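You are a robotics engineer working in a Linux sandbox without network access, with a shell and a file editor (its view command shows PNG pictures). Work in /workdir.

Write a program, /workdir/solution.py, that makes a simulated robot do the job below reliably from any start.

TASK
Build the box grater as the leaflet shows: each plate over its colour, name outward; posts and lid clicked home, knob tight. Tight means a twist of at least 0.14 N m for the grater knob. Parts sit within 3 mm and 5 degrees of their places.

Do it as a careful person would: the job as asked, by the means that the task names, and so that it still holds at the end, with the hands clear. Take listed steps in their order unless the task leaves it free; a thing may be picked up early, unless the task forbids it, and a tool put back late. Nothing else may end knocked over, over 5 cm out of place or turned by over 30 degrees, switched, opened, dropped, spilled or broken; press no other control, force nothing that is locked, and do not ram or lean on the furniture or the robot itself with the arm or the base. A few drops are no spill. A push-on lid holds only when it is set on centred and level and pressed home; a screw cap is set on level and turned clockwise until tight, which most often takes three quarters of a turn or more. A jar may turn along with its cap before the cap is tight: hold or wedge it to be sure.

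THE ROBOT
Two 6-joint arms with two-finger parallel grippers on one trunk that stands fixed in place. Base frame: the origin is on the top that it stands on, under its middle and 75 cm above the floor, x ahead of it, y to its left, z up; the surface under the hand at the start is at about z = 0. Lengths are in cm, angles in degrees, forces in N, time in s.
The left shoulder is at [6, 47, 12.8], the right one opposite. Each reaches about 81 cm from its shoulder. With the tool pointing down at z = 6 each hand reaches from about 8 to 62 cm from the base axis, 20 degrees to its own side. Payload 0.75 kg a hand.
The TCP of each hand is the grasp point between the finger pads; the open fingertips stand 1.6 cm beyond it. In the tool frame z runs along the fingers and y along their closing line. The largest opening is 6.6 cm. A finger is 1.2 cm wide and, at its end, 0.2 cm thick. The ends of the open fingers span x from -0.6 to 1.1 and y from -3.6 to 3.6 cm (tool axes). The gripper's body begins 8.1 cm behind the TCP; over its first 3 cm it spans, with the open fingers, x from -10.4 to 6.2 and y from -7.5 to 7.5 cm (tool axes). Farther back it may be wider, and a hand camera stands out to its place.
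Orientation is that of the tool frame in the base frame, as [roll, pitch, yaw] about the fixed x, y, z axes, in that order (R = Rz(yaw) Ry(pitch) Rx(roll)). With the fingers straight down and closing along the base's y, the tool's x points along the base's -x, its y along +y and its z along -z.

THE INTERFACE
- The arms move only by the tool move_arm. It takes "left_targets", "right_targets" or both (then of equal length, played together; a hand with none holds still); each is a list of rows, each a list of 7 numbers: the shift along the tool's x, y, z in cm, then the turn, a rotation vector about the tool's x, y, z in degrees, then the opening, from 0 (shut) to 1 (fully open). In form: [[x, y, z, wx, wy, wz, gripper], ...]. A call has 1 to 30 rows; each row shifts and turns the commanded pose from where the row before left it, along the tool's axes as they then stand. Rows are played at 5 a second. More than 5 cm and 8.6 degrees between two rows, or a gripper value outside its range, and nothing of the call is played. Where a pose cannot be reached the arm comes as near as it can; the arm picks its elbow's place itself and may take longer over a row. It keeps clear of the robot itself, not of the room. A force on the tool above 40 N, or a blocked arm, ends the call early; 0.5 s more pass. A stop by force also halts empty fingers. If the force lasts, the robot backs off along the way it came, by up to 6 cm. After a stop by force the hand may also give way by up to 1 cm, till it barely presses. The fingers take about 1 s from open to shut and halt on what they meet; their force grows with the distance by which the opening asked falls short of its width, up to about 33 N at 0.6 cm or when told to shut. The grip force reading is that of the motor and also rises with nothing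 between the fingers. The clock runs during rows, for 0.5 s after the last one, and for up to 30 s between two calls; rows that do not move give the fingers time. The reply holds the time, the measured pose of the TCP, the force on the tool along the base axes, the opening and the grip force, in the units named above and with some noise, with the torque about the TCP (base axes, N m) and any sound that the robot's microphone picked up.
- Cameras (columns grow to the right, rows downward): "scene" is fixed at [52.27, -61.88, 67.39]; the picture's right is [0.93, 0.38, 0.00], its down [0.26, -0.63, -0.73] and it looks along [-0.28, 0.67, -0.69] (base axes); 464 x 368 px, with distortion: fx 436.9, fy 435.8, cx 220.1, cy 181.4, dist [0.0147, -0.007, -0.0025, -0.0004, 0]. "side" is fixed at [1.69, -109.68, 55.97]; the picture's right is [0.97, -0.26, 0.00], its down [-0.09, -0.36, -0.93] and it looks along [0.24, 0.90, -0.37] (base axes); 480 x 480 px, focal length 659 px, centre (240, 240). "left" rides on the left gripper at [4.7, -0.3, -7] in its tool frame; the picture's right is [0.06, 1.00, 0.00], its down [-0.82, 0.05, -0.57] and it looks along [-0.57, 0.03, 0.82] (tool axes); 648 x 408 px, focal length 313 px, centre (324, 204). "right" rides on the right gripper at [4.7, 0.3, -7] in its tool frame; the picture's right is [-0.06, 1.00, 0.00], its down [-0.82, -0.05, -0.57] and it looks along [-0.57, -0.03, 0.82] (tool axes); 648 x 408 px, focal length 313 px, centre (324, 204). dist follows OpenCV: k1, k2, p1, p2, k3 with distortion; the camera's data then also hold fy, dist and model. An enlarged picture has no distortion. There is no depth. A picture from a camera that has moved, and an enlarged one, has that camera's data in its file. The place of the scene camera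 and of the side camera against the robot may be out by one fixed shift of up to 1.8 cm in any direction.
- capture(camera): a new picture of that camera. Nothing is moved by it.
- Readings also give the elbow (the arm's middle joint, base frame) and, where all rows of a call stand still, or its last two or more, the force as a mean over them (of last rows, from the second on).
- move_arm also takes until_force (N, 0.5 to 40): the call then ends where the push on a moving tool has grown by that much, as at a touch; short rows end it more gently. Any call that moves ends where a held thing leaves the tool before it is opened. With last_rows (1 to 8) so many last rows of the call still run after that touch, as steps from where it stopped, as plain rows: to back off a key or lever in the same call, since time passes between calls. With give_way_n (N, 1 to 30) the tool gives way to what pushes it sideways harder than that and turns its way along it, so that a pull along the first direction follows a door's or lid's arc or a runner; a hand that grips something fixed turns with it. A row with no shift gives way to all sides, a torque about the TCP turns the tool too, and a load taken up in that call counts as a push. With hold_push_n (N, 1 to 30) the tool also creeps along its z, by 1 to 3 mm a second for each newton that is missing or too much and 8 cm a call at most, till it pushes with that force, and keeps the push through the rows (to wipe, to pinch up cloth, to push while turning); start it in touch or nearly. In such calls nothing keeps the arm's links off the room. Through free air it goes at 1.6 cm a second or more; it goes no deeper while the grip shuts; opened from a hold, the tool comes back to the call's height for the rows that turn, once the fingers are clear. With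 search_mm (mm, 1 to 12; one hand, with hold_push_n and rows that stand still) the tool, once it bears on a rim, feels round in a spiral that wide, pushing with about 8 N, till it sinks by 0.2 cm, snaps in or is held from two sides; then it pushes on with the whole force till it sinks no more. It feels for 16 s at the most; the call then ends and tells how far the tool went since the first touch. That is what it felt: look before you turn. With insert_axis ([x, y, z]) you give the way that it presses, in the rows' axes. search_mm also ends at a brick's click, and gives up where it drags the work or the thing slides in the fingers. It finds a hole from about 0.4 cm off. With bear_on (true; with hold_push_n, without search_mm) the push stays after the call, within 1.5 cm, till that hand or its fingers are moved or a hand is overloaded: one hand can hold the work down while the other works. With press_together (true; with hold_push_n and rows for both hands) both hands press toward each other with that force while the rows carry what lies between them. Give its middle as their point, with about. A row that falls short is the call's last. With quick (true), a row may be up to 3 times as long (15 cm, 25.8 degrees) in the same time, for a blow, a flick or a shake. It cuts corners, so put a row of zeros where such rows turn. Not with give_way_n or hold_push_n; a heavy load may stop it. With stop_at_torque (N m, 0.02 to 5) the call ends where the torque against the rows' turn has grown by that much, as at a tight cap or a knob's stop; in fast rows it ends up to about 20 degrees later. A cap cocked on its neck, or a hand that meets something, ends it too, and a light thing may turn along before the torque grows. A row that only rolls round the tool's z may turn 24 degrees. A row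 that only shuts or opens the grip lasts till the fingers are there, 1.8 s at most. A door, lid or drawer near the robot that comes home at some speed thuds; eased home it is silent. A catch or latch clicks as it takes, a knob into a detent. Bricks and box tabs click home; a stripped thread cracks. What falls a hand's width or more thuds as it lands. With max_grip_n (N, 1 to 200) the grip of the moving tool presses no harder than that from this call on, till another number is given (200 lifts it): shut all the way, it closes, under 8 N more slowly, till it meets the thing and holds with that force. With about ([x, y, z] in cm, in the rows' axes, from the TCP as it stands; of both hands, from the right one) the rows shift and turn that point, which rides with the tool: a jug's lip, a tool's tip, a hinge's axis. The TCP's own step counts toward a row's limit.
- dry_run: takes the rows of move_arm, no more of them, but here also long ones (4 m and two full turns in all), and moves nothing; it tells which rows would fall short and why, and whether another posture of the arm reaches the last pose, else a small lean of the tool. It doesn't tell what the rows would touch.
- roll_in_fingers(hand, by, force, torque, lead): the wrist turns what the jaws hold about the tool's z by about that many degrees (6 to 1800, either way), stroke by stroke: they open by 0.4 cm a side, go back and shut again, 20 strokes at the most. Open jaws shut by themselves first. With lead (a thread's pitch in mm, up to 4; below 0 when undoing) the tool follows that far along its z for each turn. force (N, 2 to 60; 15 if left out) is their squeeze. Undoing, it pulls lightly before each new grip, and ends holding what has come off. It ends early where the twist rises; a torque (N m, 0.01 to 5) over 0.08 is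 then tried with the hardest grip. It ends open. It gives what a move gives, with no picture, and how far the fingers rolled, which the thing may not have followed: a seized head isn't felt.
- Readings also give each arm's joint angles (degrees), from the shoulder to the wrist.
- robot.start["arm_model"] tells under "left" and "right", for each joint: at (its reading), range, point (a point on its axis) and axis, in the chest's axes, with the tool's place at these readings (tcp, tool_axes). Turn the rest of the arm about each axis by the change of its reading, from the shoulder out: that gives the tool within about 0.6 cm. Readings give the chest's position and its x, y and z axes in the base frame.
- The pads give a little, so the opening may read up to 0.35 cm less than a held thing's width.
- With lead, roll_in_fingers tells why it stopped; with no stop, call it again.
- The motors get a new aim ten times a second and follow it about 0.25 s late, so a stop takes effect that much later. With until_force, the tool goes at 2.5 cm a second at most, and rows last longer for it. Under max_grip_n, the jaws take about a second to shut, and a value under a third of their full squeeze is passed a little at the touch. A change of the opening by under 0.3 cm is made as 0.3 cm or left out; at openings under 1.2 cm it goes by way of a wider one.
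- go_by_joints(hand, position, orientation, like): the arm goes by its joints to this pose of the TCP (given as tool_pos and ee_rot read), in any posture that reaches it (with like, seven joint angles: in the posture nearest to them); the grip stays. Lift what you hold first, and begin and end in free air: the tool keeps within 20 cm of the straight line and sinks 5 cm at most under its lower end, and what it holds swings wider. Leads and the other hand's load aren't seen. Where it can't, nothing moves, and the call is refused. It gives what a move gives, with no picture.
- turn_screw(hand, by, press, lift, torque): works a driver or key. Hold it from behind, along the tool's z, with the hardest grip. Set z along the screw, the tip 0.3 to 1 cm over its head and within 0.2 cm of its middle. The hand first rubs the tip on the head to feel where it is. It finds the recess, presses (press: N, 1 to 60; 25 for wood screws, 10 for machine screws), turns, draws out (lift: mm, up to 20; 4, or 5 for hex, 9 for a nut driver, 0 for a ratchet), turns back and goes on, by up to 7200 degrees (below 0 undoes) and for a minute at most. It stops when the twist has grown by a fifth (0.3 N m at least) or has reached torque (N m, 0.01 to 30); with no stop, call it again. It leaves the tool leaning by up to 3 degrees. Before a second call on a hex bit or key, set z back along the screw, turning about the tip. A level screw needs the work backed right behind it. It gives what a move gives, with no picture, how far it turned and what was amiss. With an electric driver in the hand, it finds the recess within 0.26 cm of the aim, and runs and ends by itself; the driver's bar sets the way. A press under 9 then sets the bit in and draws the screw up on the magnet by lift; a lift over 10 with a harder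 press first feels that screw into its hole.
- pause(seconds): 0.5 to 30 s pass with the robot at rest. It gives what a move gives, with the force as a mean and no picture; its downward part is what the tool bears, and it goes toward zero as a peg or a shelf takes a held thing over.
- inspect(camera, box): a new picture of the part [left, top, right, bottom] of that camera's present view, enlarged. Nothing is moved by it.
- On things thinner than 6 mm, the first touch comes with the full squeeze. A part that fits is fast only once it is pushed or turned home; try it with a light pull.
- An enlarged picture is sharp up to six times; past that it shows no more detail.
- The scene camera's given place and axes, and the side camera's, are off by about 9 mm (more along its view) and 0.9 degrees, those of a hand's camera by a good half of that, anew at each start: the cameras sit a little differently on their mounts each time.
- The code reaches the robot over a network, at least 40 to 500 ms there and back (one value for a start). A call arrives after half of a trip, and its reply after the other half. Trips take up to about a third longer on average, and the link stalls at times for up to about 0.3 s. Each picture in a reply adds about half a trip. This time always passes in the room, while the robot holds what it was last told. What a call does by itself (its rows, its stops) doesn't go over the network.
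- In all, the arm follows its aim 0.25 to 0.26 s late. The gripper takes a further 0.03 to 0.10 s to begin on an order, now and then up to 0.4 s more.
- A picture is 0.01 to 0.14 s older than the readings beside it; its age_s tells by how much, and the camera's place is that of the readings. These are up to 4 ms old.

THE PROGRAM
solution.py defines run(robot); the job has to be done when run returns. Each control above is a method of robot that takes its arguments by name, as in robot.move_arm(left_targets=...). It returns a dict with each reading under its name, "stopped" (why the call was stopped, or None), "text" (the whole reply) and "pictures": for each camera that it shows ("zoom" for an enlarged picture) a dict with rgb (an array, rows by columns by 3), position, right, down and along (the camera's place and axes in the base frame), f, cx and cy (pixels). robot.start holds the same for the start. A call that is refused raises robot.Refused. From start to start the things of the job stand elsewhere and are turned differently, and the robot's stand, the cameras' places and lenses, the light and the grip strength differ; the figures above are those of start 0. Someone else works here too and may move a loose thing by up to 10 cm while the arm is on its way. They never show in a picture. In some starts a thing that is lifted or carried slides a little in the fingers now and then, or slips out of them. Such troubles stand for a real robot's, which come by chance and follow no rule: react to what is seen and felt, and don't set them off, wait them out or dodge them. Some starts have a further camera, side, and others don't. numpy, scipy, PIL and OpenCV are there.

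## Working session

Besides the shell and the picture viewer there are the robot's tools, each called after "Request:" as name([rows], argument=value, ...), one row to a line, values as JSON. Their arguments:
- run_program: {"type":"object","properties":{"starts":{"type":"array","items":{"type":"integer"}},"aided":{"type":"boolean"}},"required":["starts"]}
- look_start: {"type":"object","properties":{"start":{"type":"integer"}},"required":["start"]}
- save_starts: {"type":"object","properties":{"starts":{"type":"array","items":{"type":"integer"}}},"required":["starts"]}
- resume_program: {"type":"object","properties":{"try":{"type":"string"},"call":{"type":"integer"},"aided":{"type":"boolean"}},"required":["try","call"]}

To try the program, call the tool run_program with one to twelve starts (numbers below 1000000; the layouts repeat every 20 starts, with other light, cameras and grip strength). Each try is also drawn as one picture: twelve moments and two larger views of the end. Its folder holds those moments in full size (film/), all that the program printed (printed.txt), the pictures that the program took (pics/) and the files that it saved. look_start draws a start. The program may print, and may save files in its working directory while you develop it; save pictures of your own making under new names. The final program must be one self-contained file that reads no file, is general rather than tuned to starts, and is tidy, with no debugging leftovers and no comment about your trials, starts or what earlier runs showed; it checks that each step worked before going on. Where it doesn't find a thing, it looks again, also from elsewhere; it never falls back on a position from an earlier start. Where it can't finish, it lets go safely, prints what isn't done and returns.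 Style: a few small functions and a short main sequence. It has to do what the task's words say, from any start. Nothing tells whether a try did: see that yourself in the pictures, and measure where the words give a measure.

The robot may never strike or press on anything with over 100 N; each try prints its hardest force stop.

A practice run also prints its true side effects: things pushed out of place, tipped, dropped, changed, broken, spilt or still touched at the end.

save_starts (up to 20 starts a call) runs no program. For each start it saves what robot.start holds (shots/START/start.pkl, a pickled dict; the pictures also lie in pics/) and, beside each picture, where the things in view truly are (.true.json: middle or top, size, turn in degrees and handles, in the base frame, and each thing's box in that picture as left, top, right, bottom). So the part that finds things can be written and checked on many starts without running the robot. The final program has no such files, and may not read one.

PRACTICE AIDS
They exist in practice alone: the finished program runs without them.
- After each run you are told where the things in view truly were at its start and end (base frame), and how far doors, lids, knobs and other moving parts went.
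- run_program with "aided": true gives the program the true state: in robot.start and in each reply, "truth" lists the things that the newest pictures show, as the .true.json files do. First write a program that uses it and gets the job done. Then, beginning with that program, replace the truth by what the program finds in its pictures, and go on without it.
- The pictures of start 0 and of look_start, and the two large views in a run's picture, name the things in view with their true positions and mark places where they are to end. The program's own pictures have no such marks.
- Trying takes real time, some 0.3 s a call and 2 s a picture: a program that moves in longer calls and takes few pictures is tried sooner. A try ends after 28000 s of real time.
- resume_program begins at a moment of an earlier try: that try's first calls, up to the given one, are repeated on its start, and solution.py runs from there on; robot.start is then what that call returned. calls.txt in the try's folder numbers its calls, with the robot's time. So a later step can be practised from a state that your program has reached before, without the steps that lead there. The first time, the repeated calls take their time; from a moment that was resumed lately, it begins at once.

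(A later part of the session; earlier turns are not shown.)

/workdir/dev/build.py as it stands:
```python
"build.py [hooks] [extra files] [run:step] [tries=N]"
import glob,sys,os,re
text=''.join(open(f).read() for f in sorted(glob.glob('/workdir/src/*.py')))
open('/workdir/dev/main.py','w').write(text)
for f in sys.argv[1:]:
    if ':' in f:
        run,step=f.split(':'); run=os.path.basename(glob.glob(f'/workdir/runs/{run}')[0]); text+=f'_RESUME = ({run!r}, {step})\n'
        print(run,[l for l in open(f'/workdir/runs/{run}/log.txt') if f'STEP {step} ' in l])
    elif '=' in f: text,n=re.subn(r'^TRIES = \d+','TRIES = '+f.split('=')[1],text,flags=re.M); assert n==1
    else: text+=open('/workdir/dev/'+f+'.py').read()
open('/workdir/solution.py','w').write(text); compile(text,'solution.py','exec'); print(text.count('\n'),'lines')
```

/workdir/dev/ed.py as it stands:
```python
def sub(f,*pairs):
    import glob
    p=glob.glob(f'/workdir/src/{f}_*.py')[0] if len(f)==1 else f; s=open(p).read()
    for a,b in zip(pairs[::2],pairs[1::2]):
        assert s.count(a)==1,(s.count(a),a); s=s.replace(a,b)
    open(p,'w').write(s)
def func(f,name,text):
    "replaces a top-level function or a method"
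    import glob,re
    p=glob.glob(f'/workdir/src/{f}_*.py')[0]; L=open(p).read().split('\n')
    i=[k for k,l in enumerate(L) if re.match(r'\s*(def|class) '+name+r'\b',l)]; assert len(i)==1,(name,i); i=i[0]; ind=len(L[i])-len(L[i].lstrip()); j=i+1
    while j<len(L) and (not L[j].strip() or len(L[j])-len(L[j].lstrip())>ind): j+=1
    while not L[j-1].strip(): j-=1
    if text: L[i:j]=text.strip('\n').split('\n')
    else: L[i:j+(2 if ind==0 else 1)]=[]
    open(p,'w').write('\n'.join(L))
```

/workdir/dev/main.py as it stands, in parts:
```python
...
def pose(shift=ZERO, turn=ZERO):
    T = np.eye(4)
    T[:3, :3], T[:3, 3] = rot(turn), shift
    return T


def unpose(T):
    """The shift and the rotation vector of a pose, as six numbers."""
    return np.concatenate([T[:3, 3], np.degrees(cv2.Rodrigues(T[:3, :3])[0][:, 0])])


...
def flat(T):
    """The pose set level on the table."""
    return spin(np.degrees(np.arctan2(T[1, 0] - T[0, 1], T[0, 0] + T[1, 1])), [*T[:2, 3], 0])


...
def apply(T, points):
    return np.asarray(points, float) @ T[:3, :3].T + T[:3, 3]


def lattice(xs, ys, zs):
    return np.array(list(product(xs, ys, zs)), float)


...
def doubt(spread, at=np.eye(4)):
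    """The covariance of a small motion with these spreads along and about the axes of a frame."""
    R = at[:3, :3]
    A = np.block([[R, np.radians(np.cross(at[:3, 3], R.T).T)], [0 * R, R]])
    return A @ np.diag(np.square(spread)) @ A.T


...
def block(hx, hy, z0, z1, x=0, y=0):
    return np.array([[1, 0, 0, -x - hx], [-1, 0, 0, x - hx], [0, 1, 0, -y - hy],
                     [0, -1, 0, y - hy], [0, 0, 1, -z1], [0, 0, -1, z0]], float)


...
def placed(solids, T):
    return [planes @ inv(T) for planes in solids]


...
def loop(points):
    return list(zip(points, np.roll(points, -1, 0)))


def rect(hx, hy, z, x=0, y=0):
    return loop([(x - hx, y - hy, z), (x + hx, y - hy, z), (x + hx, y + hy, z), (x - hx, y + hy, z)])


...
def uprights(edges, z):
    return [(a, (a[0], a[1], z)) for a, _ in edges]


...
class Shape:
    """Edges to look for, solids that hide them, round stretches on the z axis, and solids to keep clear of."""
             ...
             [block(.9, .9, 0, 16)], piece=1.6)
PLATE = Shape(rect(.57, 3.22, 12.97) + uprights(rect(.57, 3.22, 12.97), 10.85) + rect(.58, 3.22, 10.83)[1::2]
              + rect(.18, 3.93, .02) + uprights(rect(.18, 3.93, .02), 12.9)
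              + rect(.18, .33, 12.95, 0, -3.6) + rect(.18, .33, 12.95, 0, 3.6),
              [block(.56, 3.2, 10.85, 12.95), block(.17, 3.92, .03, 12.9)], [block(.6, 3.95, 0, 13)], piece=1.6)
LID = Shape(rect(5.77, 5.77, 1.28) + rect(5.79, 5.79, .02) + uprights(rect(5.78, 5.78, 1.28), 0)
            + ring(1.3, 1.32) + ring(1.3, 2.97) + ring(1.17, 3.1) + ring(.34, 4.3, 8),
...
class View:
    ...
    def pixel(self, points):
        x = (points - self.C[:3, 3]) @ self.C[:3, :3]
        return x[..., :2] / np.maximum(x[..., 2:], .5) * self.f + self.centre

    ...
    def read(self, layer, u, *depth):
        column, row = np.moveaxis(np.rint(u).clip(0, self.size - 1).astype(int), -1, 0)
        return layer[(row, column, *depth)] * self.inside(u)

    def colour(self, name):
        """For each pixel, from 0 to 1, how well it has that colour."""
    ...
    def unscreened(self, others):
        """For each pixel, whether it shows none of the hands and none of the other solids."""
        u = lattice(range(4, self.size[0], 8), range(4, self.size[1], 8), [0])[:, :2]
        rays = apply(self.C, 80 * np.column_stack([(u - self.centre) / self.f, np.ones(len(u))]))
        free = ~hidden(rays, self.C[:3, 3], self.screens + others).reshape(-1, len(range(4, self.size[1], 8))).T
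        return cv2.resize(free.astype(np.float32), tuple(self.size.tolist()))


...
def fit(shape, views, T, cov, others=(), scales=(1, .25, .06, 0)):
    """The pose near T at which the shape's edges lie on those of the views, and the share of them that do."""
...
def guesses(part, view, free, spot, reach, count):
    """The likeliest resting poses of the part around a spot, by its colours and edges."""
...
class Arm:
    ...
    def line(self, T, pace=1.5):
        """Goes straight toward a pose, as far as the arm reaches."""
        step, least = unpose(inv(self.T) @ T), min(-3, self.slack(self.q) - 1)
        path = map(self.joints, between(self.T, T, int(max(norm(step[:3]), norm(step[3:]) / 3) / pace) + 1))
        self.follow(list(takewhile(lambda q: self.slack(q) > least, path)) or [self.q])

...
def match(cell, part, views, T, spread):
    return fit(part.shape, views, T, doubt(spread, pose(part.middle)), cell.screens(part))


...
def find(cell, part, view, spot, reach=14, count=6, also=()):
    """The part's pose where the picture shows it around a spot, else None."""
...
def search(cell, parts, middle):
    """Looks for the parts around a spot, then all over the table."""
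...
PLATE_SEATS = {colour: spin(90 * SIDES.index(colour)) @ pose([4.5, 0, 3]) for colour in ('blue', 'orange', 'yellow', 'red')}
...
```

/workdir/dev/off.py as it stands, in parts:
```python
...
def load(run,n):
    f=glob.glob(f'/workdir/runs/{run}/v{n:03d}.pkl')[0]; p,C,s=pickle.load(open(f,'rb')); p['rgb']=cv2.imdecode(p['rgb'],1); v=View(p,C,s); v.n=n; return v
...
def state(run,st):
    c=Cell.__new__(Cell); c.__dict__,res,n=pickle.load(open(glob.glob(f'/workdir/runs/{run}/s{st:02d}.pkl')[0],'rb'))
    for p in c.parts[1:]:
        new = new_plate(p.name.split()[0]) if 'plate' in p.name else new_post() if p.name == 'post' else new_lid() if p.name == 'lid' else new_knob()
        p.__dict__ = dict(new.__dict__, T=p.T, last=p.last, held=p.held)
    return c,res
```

View /workdir/dev/m1.png

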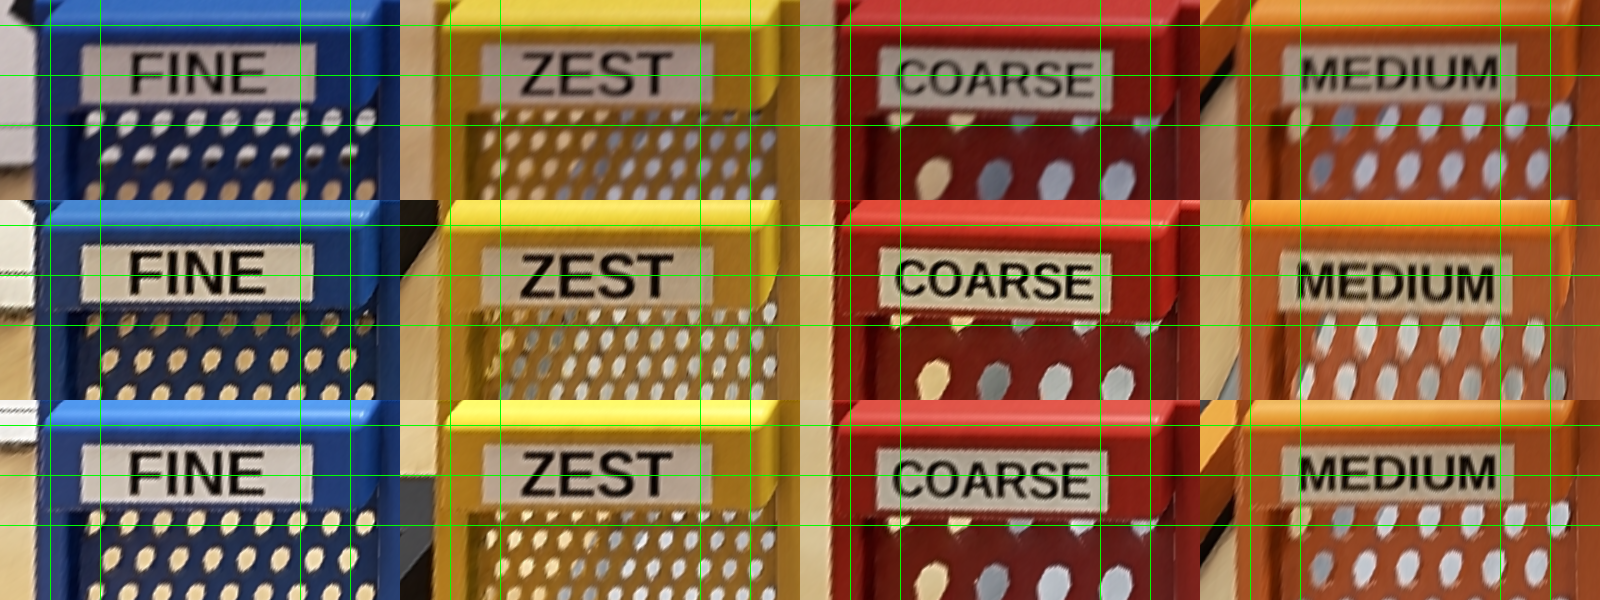

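```bash
cd /workdir; for r in 31 61; do echo == $r; dev/lg 055_start$r 0 2000 200 | grep -v "head pan" | grep -B14 -A22 "plate sticks" | grep -v "fit measure"; done
```

```text
== 31
[269 664s] take red plate right z [ 0.07 0.19 -0.98] x [ 0.01 -0.98 -0.19]
[271 669s] fit confirm plate [68] [ 0.48 0.38 0.34 0.63 -1.04 -1.79] 1.0 28 at [ 40.43 -29.99 0.76]
[274 675s] gap 1.09 grip 26.8
[277 682s] held [ 0. -0.18 -0.09 -0.29 0.7 0.17]
[280 690s] fit watch grater [70] [-0.01 -0.04 -0.06 -0.28 0.03 0.03] 0.99 141 at [ 31.89 -11.69 -0.06]
[282 694s] fit watch grater [71] [ 0.2 -0.02 -0.04 -0.08 0.07 0.22] 0.94 216 at [ 32.1 -11.66 -0.04]
[282 694s] fit align plate [70, 71] [ 0.39 0.31 0.04 -0.42 -0.18 0.07] 1.0 40 at [ 27.08 -12.16 18.45]
[282 694s] held [ 0.38 0.35 -0.11 -0.19 -0.42 -0.04]
[285 702s] push [-0.06 0.05 0.06 0.09 0. 0.07] 0.0 z 16.66
[286 704s] push [-0.05 0.09 0.05 0.09 -0.01 -0.21] -0.0 z 14.95
[287 707s] push [-0.04 0.09 -0.11 0.22 0.04 -0.14] -0.0 z 10.29
[288 710s] push [-0.07 0.04 0.02 -0.01 0.22 -0.23] -0.0 z 4.42
[289 712s] push [-0.15 -0.12 0.94 -0.69 0.46 0.09] -2.0 z 3.74
[289 712s] TROUBLE install red plate Trouble('the plate sticks')
[291 717s] held [-0.14 -0.19 -0.22 0.21 -1.42 -1.13]
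[294 725s] fit watch grater [73] [ 0.05 0.05 -0.03 -0.19 0.02 -0.03] 0.97 143 at [ 31.94 -11.64 -0.03]
[296 730s] fit watch grater [74] [ 0.22 0.02 -0.04 -0.07 0.07 0.13] 0.93 213 at [ 32.11 -11.67 -0.04]
[296 730s] fit align plate [73, 74] [ 0.33 0.4 -0.23 1.61 -0.68 -1.16] 0.95 40 at [ 27.11 -12.4 18.3 ]
[296 730s] fit align plate [73, 74] [ 0.34 0.43 -0.94 1.81 -0.76 -1.13] 1.0 45 at [ 27.1 -12.43 17.59]
[296 730s] fit align plate [73, 74] [ 0.4 3.65 -0.31 16.77 -0.89 -1.19] 1.0 45 at [ 27.1 -12.43 17.59]
[296 730s] fit align plate [73, 74] [ 0.36 -2.9 0.21 -13.16 -0.6 -0.44] 0.82 40 at [ 27.01 -12.14 18.46]
[296 730s] fit align plate [73, 74] [-0.05 -0.22 1.24 1.28 0.37 -1.93] 0.86 36 at [27.36 -6.57 21.1 ]
[296 730s] fit align plate [73, 74] [-0.26 0.3 0.18 -4.54 -0.09 0.1 ] 0.79 34 at [ 27.79 -17.91 20.57]
[296 730s] held [ 0.22 0.17 0.94 -0.54 1.82 1.23]
[299 738s] push [-0.01 0.01 0.04 -0.22 0.03 0.02] 0.0 z 16.64
[300 740s] push [ 0.04 0.08 0.06 -0.02 -0.07 -0.14] -0.0 z 14.96
[301 743s] push [-0.01 0.05 -0.1 0.02 -0.01 0.03] -0.0 z 10.3
[302 746s] push [-0.02 0.02 -0.04 -0.11 0.09 0.15] -0.0 z 4.36
[303 748s] push [0.02 0.06 0.25 0.01 0.01 0. ] -2.0 z 3.05
[307 753s] fit confirm plate [75] [-0.33 0.1 0.24 0.21 0.54 0.36] 1.0 21 at [ 27.76 -11.96 3.29]
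== 61
[197 461s] fit watch grater [51] [ 0.02 0.09 -0.03 0.12 0.08 -0.08] 0.98 81 at [ 30.73 -11.67 -0.03]
[199 465s] fit watch grater [52] [-0.02 -0.04 0.06 -0.07 0.09 0.47] 0.98 98 at [ 30.69 -11.81 0.06]
[199 465s] fit align plate [51, 52] [-0.33 -0.09 -0.01 0.8 0.74 -0.18] 0.84 38 at [ 30.84 -15.93 18.39]
[199 465s] fit align plate [51, 52] [-0.35 -0.08 -0. 0.89 1.17 -0.15] 0.89 38 at [ 30.84 -15.91 18.4 ]
[199 465s] fit align plate [51, 52] [ -0.34 -3.16 0.46 -14.07 1.14 -0.29] 0.89 38 at [ 30.84 -15.9 18.4 ]
[199 465s] fit align plate [51, 52] [-0.34 2.82 1.06 15.95 1.2 -0.29] 0.94 35 at [ 30.84 -15.91 19.13]
[199 465s] fit align plate [51, 52] [ 0.3 -0.77 -0.25 -4.97 -0.62 0.91] 0.76 29 at [ 36.38 -16.38 19.34]
[199 465s] fit align plate [51, 52] [-0.24 1.84 -1. 6.76 0.86 -0.94] 0.54 41 at [ 26.08 -16.15 18.29]
[199 465s] held [ 0.14 0.11 -0.77 -1.03 -0.95 0.63]
[203 476s] push [ 0.02 0.01 0.05 -0.01 -0.01 -0.12] 0.0 z 16.65
[204 477s] push [ 0.04 0.04 0.16 -0.01 -0.12 0.06] -0.0 z 15.06
[205 480s] push [-0.04 -0.03 0.01 -0.2 -0. -0.07] -0.0 z 10.41
[206 483s] push [ 0.02 -0.09 0.07 -0.25 -0.26 -0.19] -0.0 z 4.47
[207 485s] push [-0.13 0.03 0.93 0.37 0.52 -0.1 ] -2.0 z 3.73
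[207 485s] TROUBLE install orange plate Trouble('the plate sticks')
[209 490s] held [ 0. -0.08 0.61 0.51 2.36 -0.31]
[212 497s] fit watch grater [54] [ 0.01 -0.02 -0.01 0.11 0.1 0.18] 0.99 77 at [ 30.74 -11.69 -0.01]
[214 502s] fit watch grater [55] [ 0. -0.15 0.05 -0.06 0.04 0.7 ] 1.0 101 at [ 30.74 -11.82 0.05]
[214 502s] fit align plate [54, 55] [-0.05 0.31 -0.16 1.69 -0.15 -0.02] 0.92 38 at [ 31.21 -15.98 18.34]
[214 502s] fit align plate [54, 55] [-0.04 0.31 -0.16 1.72 -0.23 -0.01] 0.92 38 at [ 31.21 -15.99 18.34]
[214 502s] fit align plate [54, 55] [ -0.03 -2.79 0.24 -13.23 -0.31 -0.1 ] 0.89 38 at [ 31.21 -15.99 18.34]
[214 502s] fit align plate [54, 55] [-0.07 3.4 0.25 16.68 -0.15 0.09] 0.92 38 at [ 31.21 -15.99 18.34]
[214 502s] fit align plate [54, 55] [-0.17 -1.31 -1.46 -2.79 1.34 0.48] 0.57 35 at [ 36.42 -15.67 18.03]
[214 502s] fit align plate [54, 55] [ 0. 2.81 -1.99 8.05 0.04 -0.37] 0.59 44 at [ 26.49 -16.19 17.08]
[214 502s] held [ 0.07 0.08 0.14 0.16 -1.69 0.01]
[217 511s] push [-0.01 -0.12 0.14 0.05 0.24 0.11] 0.0 z 16.74
[218 513s] push [-0.02 0.03 0.02 0.06 0.05 -0.32] -0.0 z 14.92
[219 515s] push [-0. -0.01 0.11 -0.04 -0.06 0.01] -0.0 z 10.51
[220 518s] push [-0. -0.02 0.09 -0.18 -0.03 0.14] -0.0 z 4.49
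[221 520s] push [-0.05 0.01 0.19 -0.09 0.09 -0.16] -2.0 z 2.99
[225 525s] fit confirm plate [56] [-0.06 0.13 -0.03 -0.8 0.76 0.5 ] 1.0 22 at [ 31.02 -16.07 2.95]
[225 525s] STEP 10 install yellow plate
[225 525s] take yellow plate right z [ 0.08 0.29 -0.95] x [ 0.01 -0.96 -0.29]
[227 530s] fit confirm plate [57] [ 0.46 0.11 0.74 -0.62 -0.89 -0.88] 0.97 35 at [ 33.01 -29.87 1.2 ]
[230 536s] gap 1.1 grip 33.4
```

```bash
cd /workdir; grep -h "fit align plate" runs/055_start63/log.txt runs/055_start34/log.txt | cut -c1-150; python3 dev/off.py 2 055_start63:61 62 59 60
```

```text
[160 404s]   fit align plate [46, 47] [ 0.25  0.18 -0.12  1.34 -0.1   0.  ] 1.0 45 at [35.76 -6.6  18.26]
[187 465s]   fit align plate [51, 52] [ 0.    0.22 -0.09  1.13  0.03  0.38] 0.92 38 at [ 31.37 -11.44  18.2 ]
[187 465s]   fit align plate [51, 52] [ 0.    0.23 -0.09  1.16  0.03  0.43] 0.89 38 at [ 31.37 -11.44  18.2 ]
[187 465s]   fit align plate [51, 52] [  0.    -2.9    0.25 -13.8    0.03   0.31] 0.89 38 at [ 31.38 -11.44  18.2 ]
[187 465s]   fit align plate [51, 52] [-0.01  3.34  0.39 16.13  0.03  0.55] 0.92 38 at [ 31.37 -11.44  18.21]
[187 465s]   fit align plate [51, 52] [ 0.13 -1.33 -1.63 -5.49 -0.19 -0.03] 0.56 36 at [ 36.79 -11.59  17.85]
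[187 465s]   fit align plate [51, 52] [ 0.05  0.86 -1.24 -1.83  0.33 -0.71] 0.52 40 at [ 25.28 -11.45  18.37]
[214 525s]   fit align plate [56, 57] [-0.33  0.28 -0.17  1.15  0.56 -0.59] 1.0 40 at [30.95 -2.54 17.96]
[246 596s]   fit align plate [61, 62] [-0.12 -0.33 -0.19 -1.65 -0.54 -0.14] 1.0 46 at [26.71 -6.73 18.16]
[161 360s]   fit align plate [46, 47] [ 0.37  0.17 -0.    1.69  0.01  0.15] 1.0 40 at [ 31.72 -11.1   18.31]
[186 414s]   fit align plate [51, 52] [ 0.29  0.39 -0.01  0.56 -0.79 -0.73] 1.0 38 at [ 28.05 -16.32  18.37]
[213 468s]   fit align plate [56, 57] [-0.03 -0.42  0.1  -0.95 -0.38 -0.31] 1.0 38 at [27.55 -7.23 18.22]
[239 520s]   fit align plate [61, 62] [-0.3   0.19  0.   -0.32 -0.27  0.11] 1.0 40 at [ 23.   -11.94  18.53]
```

View /workdir/dev/m1.png

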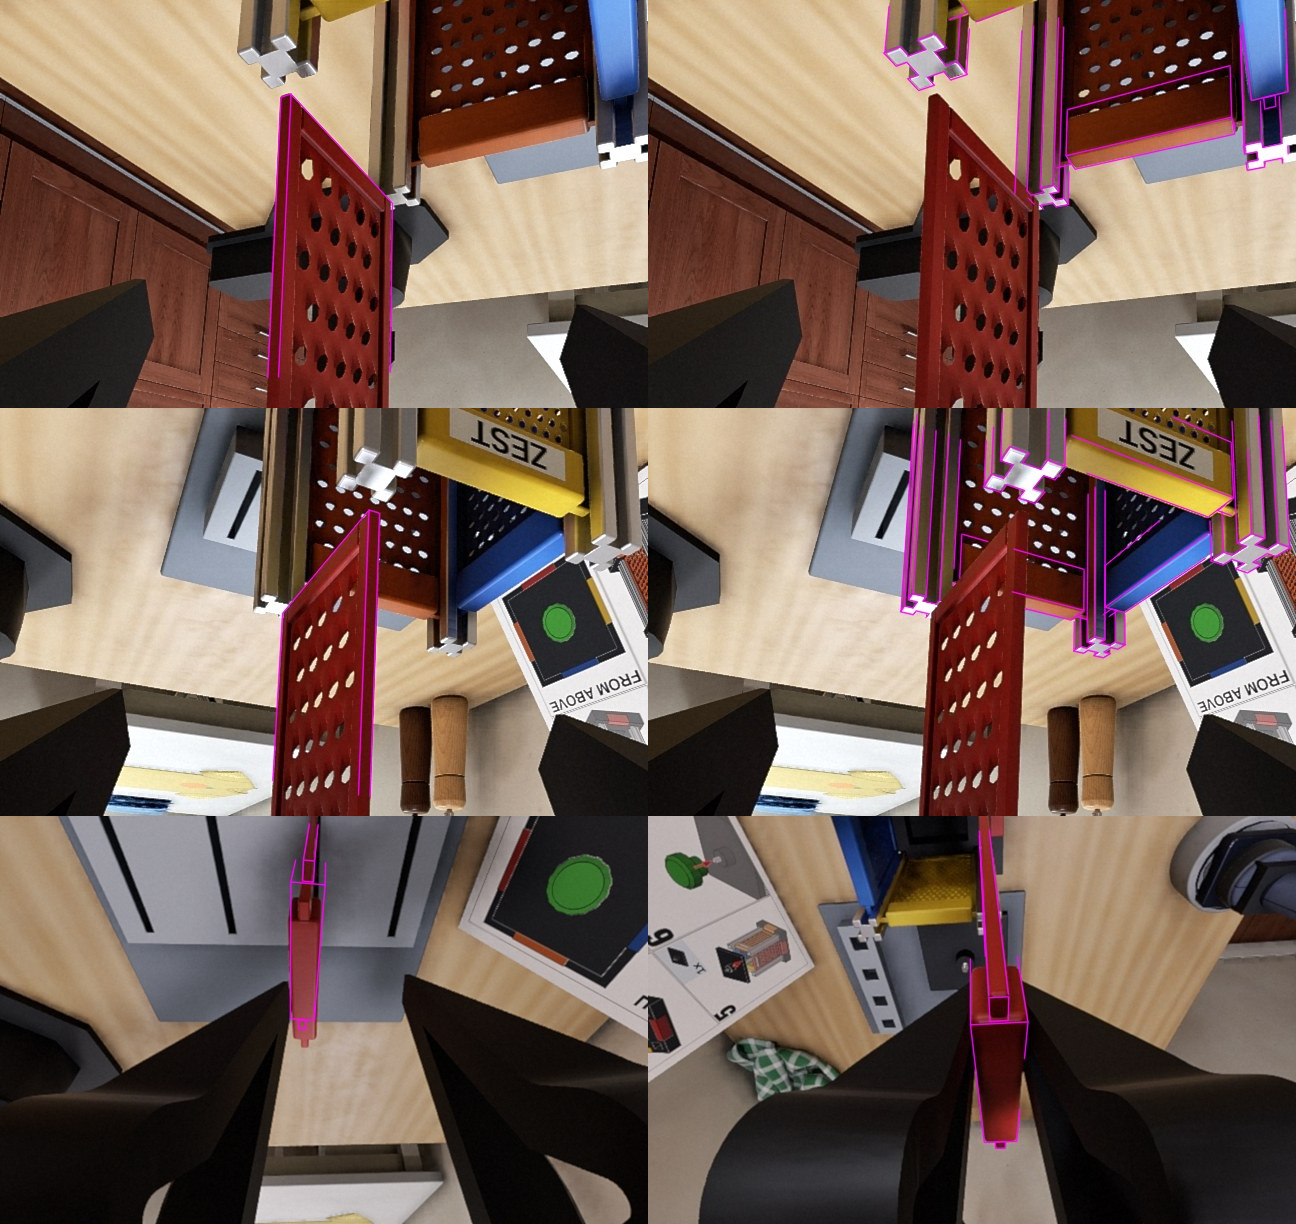

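```bash
cd /workdir/dev; cat > t15.py <<'E'
from off import *
import re
ims=[]
for run,st,vs,at in [('055_start63',11,(61,62),[26.71,-6.73,18.16]),('055_start34',9,(51,52),[28.05,-16.32,18.37]),('055_start34',8,(46,47),[31.72,-11.1,18.31])]:
    c,res=state(run,st); seat=list(PLATE_SEATS.values())[st-8]; V=[load(run,n) for n in vs]
    Ts=[fit(c.grater.shape,[v],c.grater.T,doubt([.3,.3,.1,.3,.3,1.5])).T for v in V]; G=flat(Ts[0])
    for v,T in zip(V,Ts): v.C=G@inv(T)@v.C
    T=G@seat; T[:3,3]=at
    F=fit(PLATE,V,T,doubt([.1,.1,.1,1,1,1]),placed(c.grater.shape.solids,G)); T=F.T; print(F.share,unpose(T))
    for v in V:
        s=np.sign(apply(inv(T),v.C[:3,3])[0]); print(apply(inv(T),v.C[:3,3]))
        ys,zs=np.meshgrid(np.linspace(-4.5,4.5,720),np.linspace(3,-.5,280))
        u=v.pixel(apply(T,np.stack([0*ys+.19*s,ys,zs],-1))).astype(np.float32)
        im=cv2.remap(v.rgb[...,::-1].copy(),u,None,cv2.INTER_LINEAR); im=(np.sqrt(im/255)*255).astype(np.uint8)
        for y in (-4,-3,3,4): cv2.line(im,(int(360+80*y),0),(int(360+80*y),280),(0,255,0),1)
        for z in (0,1): cv2.line(im,(0,int((3-z)*80)),(720,int((3-z)*80)),(0,255,0),1)
        ims.append(im)
cv2.imwrite('m1.png',np.vstack([np.hstack(ims[k:k+2]) for k in range(0,6,2)]))
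E
python3 t15.py
```

```text
1.0 [ 26.71  -6.73  18.16   0.87  -2.51 179.52]
[ -9.07 -17.1   11.18]
[  7.27 -18.33  10.87]
1.0 [ 28.05 -16.33  18.37  -0.23  -1.   -88.69]
[-18.62   6.23  11.3 ]
[-21.13  -7.31  11.5 ]
1.0 [ 31.72 -11.11  18.31   1.58   0.26   2.72]
[11.79 19.17 10.91]
[-10.35  19.92  10.99]
```

View /workdir/dev/m1.png

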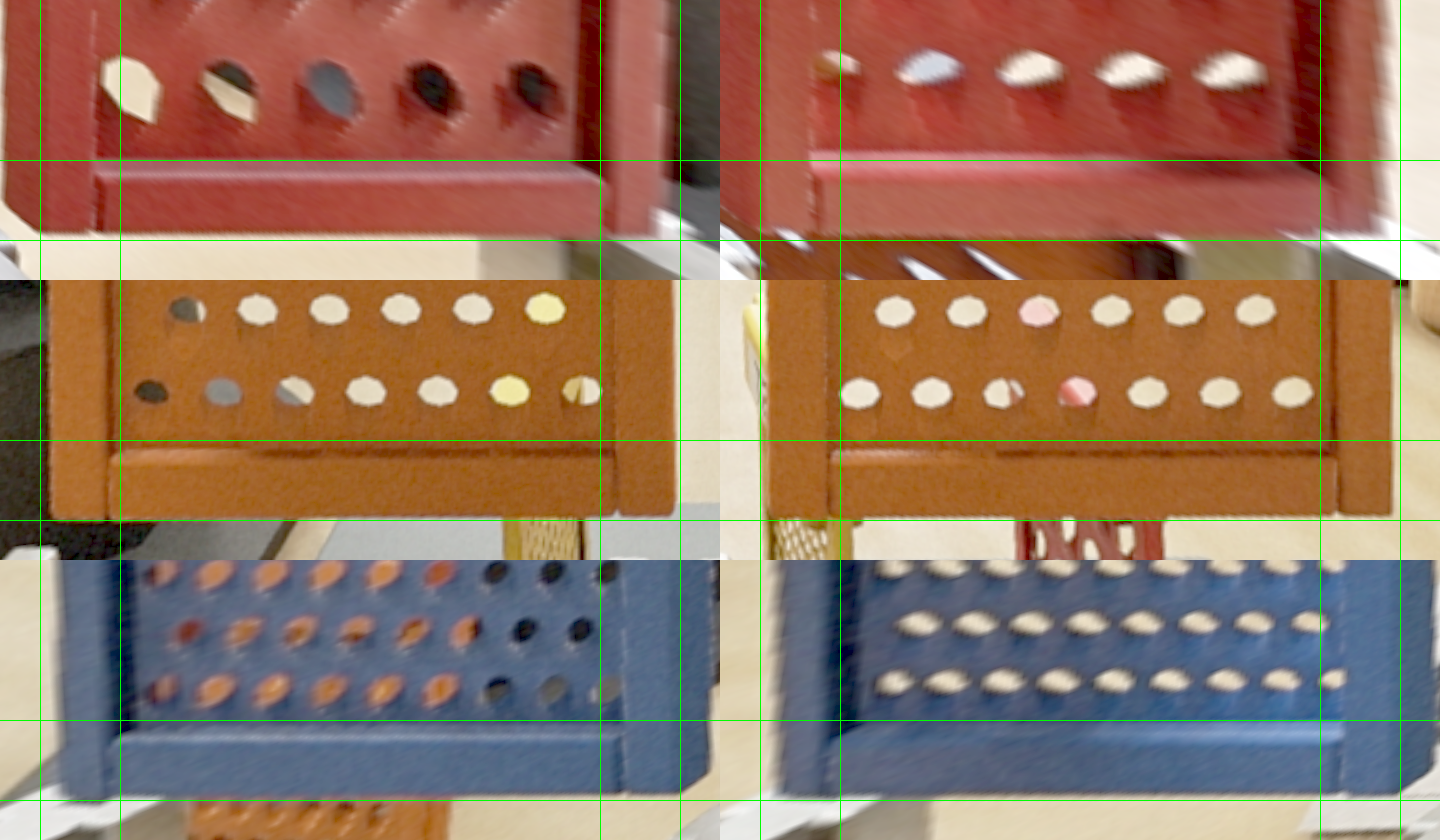

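```bash
cd /workdir/dev; cat > t16.py <<'E'
from off import *
import re, main
from multiprocessing import Pool
def model(head,label,bar,sides):
    E=(rect(.57, 3.22, 12.97) + uprights(rect(.57, 3.22, 12.97), head+.02) + rect(.58, 3.22, head)[::2]*(head>11) + rect(.58, 3.22, head)[1::2]
              + rect(.18, 3.93, .02) + uprights(rect(.18, 3.93, .02), 12.9)
              + rect(.18, .33, 12.95, 0, -3.6) + rect(.18, .33, 12.95, 0, 3.6))
    if label: E+=loop([(.59,-2.33,11.42),(.59,2.33,11.42),(.59,2.33,12.58),(.59,-2.33,12.58)])
    if bar: E+=rect(.18,3.15,.82)[1::2]
    if sides: E+=uprights(rect(.18,3.15,.82),11)
    return Shape(E,[block(.56, 3.2, head+.02, 12.95), block(.17, 3.92, .03, 12.9)], [block(.6, 3.95, 0, 13)], piece=1.6)
M={'old':PLATE,'bar':model(11.2,1,1,0),'sides':model(11.2,1,1,1)}
def job(run):
    out=[]; L=open(f'/workdir/runs/{run}/log.txt').read().split('\n'); st=0; rng=np.random.default_rng(0); done=set()
    for l in L:
        m=re.search(r'STEP (\d+)',l)
        if m: st=int(m.group(1))
        m=re.search(r'fit align plate \[(\d+), (\d+)\].* at \[(.*)\]',l)
        if not m or st in done: continue
        done.add(st); c,res=state(run,st); seat=list(PLATE_SEATS.values())[st-8]; V=[load(run,int(m.group(k))) for k in (1,2)]
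        Ts=[fit(c.grater.shape,[v],c.grater.T,doubt([.3,.3,.1,.3,.3,1.5])).T for v in V]; G=flat(Ts[0])
        for v,T in zip(V,Ts): v.C=G@inv(T)@v.C
        T=G@seat; T[:3,3]=np.array(m.group(3).split(),float); S=placed(c.grater.shape.solids,G)
        ref=fit(M['sides'],V,T,doubt([.3,.3,.5,1.5,1.5,1.5]),S).T
        pri=[ref@pose(rng.normal(0,[.3,.4,.6]),rng.normal(0,1.2,3)) for _ in range(4)]
        row=[]
        for n,sh in M.items():
            F=[fit(sh,V,P,doubt([.3,.5,.7,2,1.5,1.5]),S) for P in pri]; e=np.array([unpose(inv(ref)@f.T)[:3] for f in F])
            row.append(np.r_[(norm(e,axis=1)>.25).sum(),np.median([f.share for f in F]),np.median(e,0)])
        out.append((run,st,unpose(inv(T)@ref)[:3],np.array(row)))
    return out
if __name__=='__main__':
  with Pool(2) as P:
    R=sum(P.map(job,[f'055_start{k}' for k in (34,31,45,47,50,52,55,56,58,59,61,63)]),[])
  for r in R:
    if r[3][:,0].any() or norm(r[2])>.2: print(r[0],r[1],r[2],r[3][:,0],r[3][:,1])
  A=np.array([r[3] for r in R]); print(A[:,:,0].sum(0),A[:,:,1].mean(0),A[:,:,1].min(0),'\n',np.median(A[:,:,2:],0),np.median(abs(A[:,:,2:]),0))
E
time OMP_NUM_THREADS=1 python3 t16.py
```

```text
055_start34 8 [-0.02 -0.01 -0.01] [2. 2. 0.] [0.94 0.94 1.  ]
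055_start31 8 [0.01 0.   0.02] [0. 0. 1.] [1. 1. 1.]
055_start31 10 [-0.04  0.   -0.04] [1. 0. 0.] [1.   1.   0.95]
055_start45 8 [-0.01 -0.    0.02] [0. 0. 1.] [1. 1. 1.]
055_start47 8 [ 0.01  0.   -0.02] [0. 0. 1.] [1.   1.   0.98]
055_start47 10 [ 0.   -0.03 -0.03] [1. 0. 0.] [0.93 0.94 0.94]
055_start50 8 [-0.   -0.   -0.01] [1. 0. 0.] [1. 1. 1.]
055_start52 8 [ 0.01 -0.01 -0.01] [1. 1. 0.] [1. 1. 1.]
055_start52 11 [ 0.02 -0.01  0.01] [1. 0. 0.] [1.   1.   0.98]
055_start55 8 [0.01 0.03 0.04] [0. 1. 1.] [1. 1. 1.]
055_start55 9 [0.04 0.02 0.09] [3. 1. 0.] [0.81 0.83 0.89]
055_start55 11 [-0.01 -0.    0.  ] [0. 0. 1.] [0.98 0.98 0.96]
055_start56 8 [-0.   -0.01 -0.  ] [0. 1. 1.] [1.   0.98 0.98]
055_start58 10 [-0.03  0.   -0.02] [1. 0. 0.] [0.93 0.94 0.95]
055_start61 8 [0.   0.01 0.02] [0. 1. 2.] [1.   1.   0.91]
055_start61 10 [-0.02  0.01 -0.02] [1. 0. 0.] [0.93 0.94 0.91]
055_start63 8 [0.01 0.01 0.02] [1. 0. 0.] [1. 1. 1.]
055_start63 9 [ 0. -0. -0.] [2. 0. 0.] [0.91 0.93 0.94]
[15.  7.  8.] [0.98 0.98 0.97] [0.81 0.83 0.89] 
 [[ 0.    0.    0.01]
 [ 0.    0.    0.  ]
 [ 0.    0.   -0.  ]] [[0.01 0.01 0.02]
 [0.01 0.   0.  ]
 [0.   0.   0.  ]]
real	0m35.377s
user	1m7.212s
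sys	0m1.677s
```

```bash
cd /workdir/dev; cat > t17.py <<'E'
from t16 import *
def job(run):
    out=[]; L=open(f'/workdir/runs/{run}/log.txt').read().split('\n'); c,res=state(run,3); P={p.name:p for p in c.parts}; rng=np.random.default_rng(0)
    T0=c.grater.T; c.boards=[block(40,20,0,2.8,T0[0,3],T0[1,3]-28)]; c.parts=[c.grater]
    for k,l in enumerate(L):
        if 'STEP 3' in l: break
        if '  name ' not in l: continue
        m=re.search(r'find ([a-z ]+) (\d+) \[([^\]]*)\]',L[k-1]); p=P[m.group(1)]; v=load(run,int(m.group(2))); spot=np.array(m.group(3).split(),float); p.last=None
        ref=pose([40.53,-25.44,0.68],[5.29,0.63,-179.21]) if run.endswith('63') and 'red' in p.name else p.T
        ref=fit(M['sides'],[v],ref,doubt([.2,.2,.2,1,1,1],pose(p.middle)),c.boards).T
        row=[]; offs=rng.normal(0,.6,(3,3))
        for n,sh in M.items():
            p.shape=sh; bad=0; sh_=[]
            for o in offs:
                T=find(c,p,v,spot+o,6,4,[pose(o*[1,1,.3])@ref])
                if T is None or norm(apply(T,[0,0,12])-apply(ref,[0,0,12]))>.8: bad+=1
                else: sh_.append(match(c,p,[v],T,[.2,.2,.2,1,1,1]).share)
            row.append([bad,np.median(sh_) if sh_ else 1])
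        out.append((run,p.name,v.n,np.array(row)))
    return out
if __name__=='__main__':
  with Pool(2) as P:
    R=sum(P.map(job,[f'055_start{k}' for k in (34,31,45,47,50,52,55,56,58,59,61,63)]),[])
  for r in R:
    if r[3][:,0].any(): print(*r[:3],r[3].T.ravel())
  A=np.array([r[3] for r in R]); print(A[:,:,0].sum(0),A[:,:,1].mean(0),A[:,:,1].min(0))
E
time OMP_NUM_THREADS=1 python3 t17.py
```

```text
055_start50 red plate 22 [0.   0.   1.   0.98 0.98 0.95]
055_start55 blue plate 20 [1.   0.   0.   0.94 0.93 0.94]
055_start58 red plate 22 [0.   1.   0.   0.9  0.9  0.91]
055_start59 red plate 22 [1.   0.   0.   0.96 0.98 0.99]
055_start61 yellow plate 21 [0.   0.   1.   0.96 0.97 0.94]
055_start61 red plate 22 [1.   0.   0.   0.98 1.   0.99]
055_start63 red plate 22 [1.   0.   0.   0.99 0.98 0.97]
[4. 1. 2.] [0.96 0.97 0.97] [0.88 0.9  0.91]
real	2m44.128s
user	5m18.149s
sys	0m4.368s
```

```bash
cd /workdir/dev; python3 - <<'E'
from ed import *
sub('b','''PLATE = Shape(rect(.57, 3.22, 12.97) + uprights(rect(.57, 3.22, 12.97), 10.85) + rect(.58, 3.22, 10.83)[1::2]
              + rect(.18, 3.93, .02) + uprights(rect(.18, 3.93, .02), 12.9)
              + rect(.18, .33, 12.95, 0, -3.6) + rect(.18, .33, 12.95, 0, 3.6),
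              [block(.56, 3.2, 10.85, 12.95), block(.17, 3.92, .03, 12.9)], [block(.6, 3.95, 0, 13)], piece=1.6)
''','''LABEL = [(.59, -2.33, 11.42), (.59, 2.33, 11.42), (.59, 2.33, 12.58), (.59, -2.33, 12.58)]
PLATE = Shape(rect(.57, 3.22, 12.97) + uprights(rect(.57, 3.22, 12.97), 11.2) + rect(.58, 3.22, 11.2) + loop(LABEL)
              + rect(.18, 3.93, .02) + uprights(rect(.18, 3.93, .02), 12.9) + rect(.18, 3.15, .82)[1::2]
              + rect(.18, .33, 12.95, 0, -3.6) + rect(.18, .33, 12.95, 0, 3.6),
              [block(.56, 3.2, 11.22, 12.95), block(.17, 3.92, .03, 12.9)], [block(.6, 3.95, 0, 13)], piece=1.6)
''')
E
python3 build.py hooks; cat > t17.py <<'E'
from t16 import *
def job(run):
    out=[]; L=open(f'/workdir/runs/{run}/log.txt').read().split('\n'); c,res=state(run,3); P={p.name:p for p in c.parts}; rng=np.random.default_rng(0)
    T0=c.grater.T; c.boards=[block(40,20,0,2.8,T0[0,3],T0[1,3]-28)]; c.parts=[c.grater]
    for k,l in enumerate(L):
        if 'STEP 3' in l: break
        if '  name ' not in l: continue
        m=re.search(r'find ([a-z ]+) (\d+) \[([^\]]*)\]',L[k-1]); p=P[m.group(1)]; v=load(run,int(m.group(2))); spot=np.array(m.group(3).split(),float); p.last=None
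        ref=pose([40.53,-25.44,0.68],[5.29,0.63,-179.21]) if run.endswith('63') and 'red' in p.name else p.T
        ref=fit(M['sides'],[v],ref,doubt([.2,.2,.2,1,1,1],pose(p.middle)),c.boards).T
        free=v.unscreened([]); col=v.colour(p.name.split()[0])*free
        for o in rng.normal(0,.6,(5,3)):
            rows=[]
            for G in [pose(o*[1,1,.3])@ref]+guesses(p,v,free,spot+o,6,4):
                for s in (1,.4):
                    f=match(c,p,[v],G,s*np.array([.5,.5,.5,3,3,4]))
                    t=[v.read(col,v.pixel(apply(f.T,pts))).mean() for pts in (lattice([0],[-2,0,2],[12.8]),lattice([0],[-3.5,3.5],[5,7,9,11]),lattice([-.3,.3],[-2.8,-1,1,2.8],[12.9]))]
                    rows.append([s,norm(apply(f.T,[0,0,12])-apply(ref,[0,0,12])),f.share*min(1,f.count/30),*t])
            out.append((run,p.name,v.n,np.array(rows)))
    return out
if __name__=='__main__':
  with Pool(2) as P:
    R=sum(P.map(job,[f'055_start{k}' for k in (34,31,45,47,50,52,55,56,58,59,61,63)]),[])
  pickle.dump(R,open('t17.pkl','wb'))
E
time OMP_NUM_THREADS=1 python3 t17.py; python3 - <<'E'
import pickle,numpy as np
np.set_printoptions(precision=2,suppress=True)
R=pickle.load(open('/workdir/dev/t17.pkl','rb'))
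for name,both,tint in [('old',0,lambda r:(3*r[:,3]+8*r[:,4])/11),('old2',1,lambda r:(3*r[:,3]+8*r[:,4])/11),('grp',0,lambda r:(r[:,5]+r[:,4])/2),('grp2',1,lambda r:(r[:,5]+r[:,4])/2)]:
    bad=[];good=[]
    for run,n,v,r in R:
        r=r if both else r[r[:,0]==1]; s=r[:,2]*tint(r); k=s.argmax()
        (bad if r[k,1]>.8 else good).append((run,n,r[k],s[k]))
    print(name,len(bad),len(good),np.percentile([g[3] for g in good],[0,1,5,50]))
    for b in bad: print('   ',*b)
E
```

```text
1471 lines
old 1 239 [0.43 0.43 0.45 0.87]
    055_start61 yellow plate [1.   1.13 0.92 0.97 0.53 0.98] 0.5995520984007242
old2 1 239 [0.43 0.43 0.46 0.88]
    055_start61 yellow plate [1.   1.13 0.92 0.97 0.53 0.98] 0.5995520984007242
grp 0 240 [0.35 0.35 0.59 0.85]
grp2 0 240 [0.35 0.35 0.6  0.86]
real	1m53.259s
user	3m40.242s
sys	0m2.332s
```

```bash
cd /workdir/dev; python3 - <<'E'
import pickle,numpy as np
np.set_printoptions(precision=2,suppress=True)
R=pickle.load(open('/workdir/dev/t17.pkl','rb'))
S={}
for run,n,v,r in R:
    r=r[r[:,0]==1]; s=r[:,2]*(r[:,5]+r[:,4])/2; k=s.argmax(); S[run,n,v]=np.r_[s[k],r[k,2:]]
for k in sorted(S,key=lambda k:S[k][0])[:10]: print(k,S[k])
E
```

```text
('055_start50', 'orange plate', 23) [0.35 1.   0.   0.7  0.  ]
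('055_start50', 'yellow plate', 21) [0.39 1.   0.   0.73 0.04]
('055_start55', 'yellow plate', 21) [0.59 0.97 0.92 0.5  0.73]
('055_start56', 'yellow plate', 21) [0.6  0.98 1.   0.24 0.99]
('055_start47', 'yellow plate', 21) [0.61 0.97 1.   0.27 0.99]
('055_start31', 'yellow plate', 21) [0.61 0.97 1.   0.26 1.  ]
('055_start52', 'orange plate', 25) [0.63 0.95 0.42 1.   0.33]
('055_start63', 'yellow plate', 21) [0.64 0.97 1.   0.33 1.  ]
('055_start58', 'yellow plate', 21) [0.67 0.93 1.   0.49 0.96]
('055_start45', 'orange plate', 23) [0.69 0.98 0.42 0.97 0.44]
```

```bash
cd /workdir/dev; python3 off.py 2 055_start50:23r 21r 055_start56:21r 055_start52:25r; python3 - <<'E'
from off import *
for run,n,name in [('055_start50',23,'orange plate'),('055_start50',21,'yellow plate'),('055_start56',21,'yellow plate'),('055_start52',25,'orange plate'),('055_start45',23,'orange plate'),('055_start47',21,'yellow plate')]:
    c,res=state(run,3); p={p.name:p for p in c.parts}[name]; v=load(run,n)
    for pts in (lattice([0],[-2,0,2],[12.8]),lattice([0],[-3.5,3.5],[5,7,9,11])):
        u=v.pixel(apply(p.T,pts)); print(run,name,[np.median(v.read(l,u)).round(2) for l in v.hsv])
E
```

```text
055_start50 orange plate [np.float32(34.62), np.float32(0.43), np.float32(0.75)]
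055_start50 orange plate [np.float32(19.58), np.float32(0.72), np.float32(0.54)]
055_start50 yellow plate [np.float32(53.78), np.float32(0.42), np.float32(0.78)]
055_start50 yellow plate [np.float32(40.23), np.float32(0.72), np.float32(0.57)]
055_start56 yellow plate [np.float32(49.12), np.float32(0.65), np.float32(0.84)]
055_start56 yellow plate [np.float32(35.94), np.float32(0.79), np.float32(0.51)]
055_start52 orange plate [np.float32(40.37), np.float32(0.58), np.float32(0.97)]
055_start52 orange plate [np.float32(20.9), np.float32(0.79), np.float32(0.66)]
055_start45 orange plate [np.float32(36.67), np.float32(0.64), np.float32(0.93)]
055_start45 orange plate [np.float32(18.76), np.float32(0.81), np.float32(0.56)]
055_start47 yellow plate [np.float32(49.61), np.float32(0.7), np.float32(0.95)]
055_start47 yellow plate [np.float32(36.19), np.float32(0.84), np.float32(0.63)]
```

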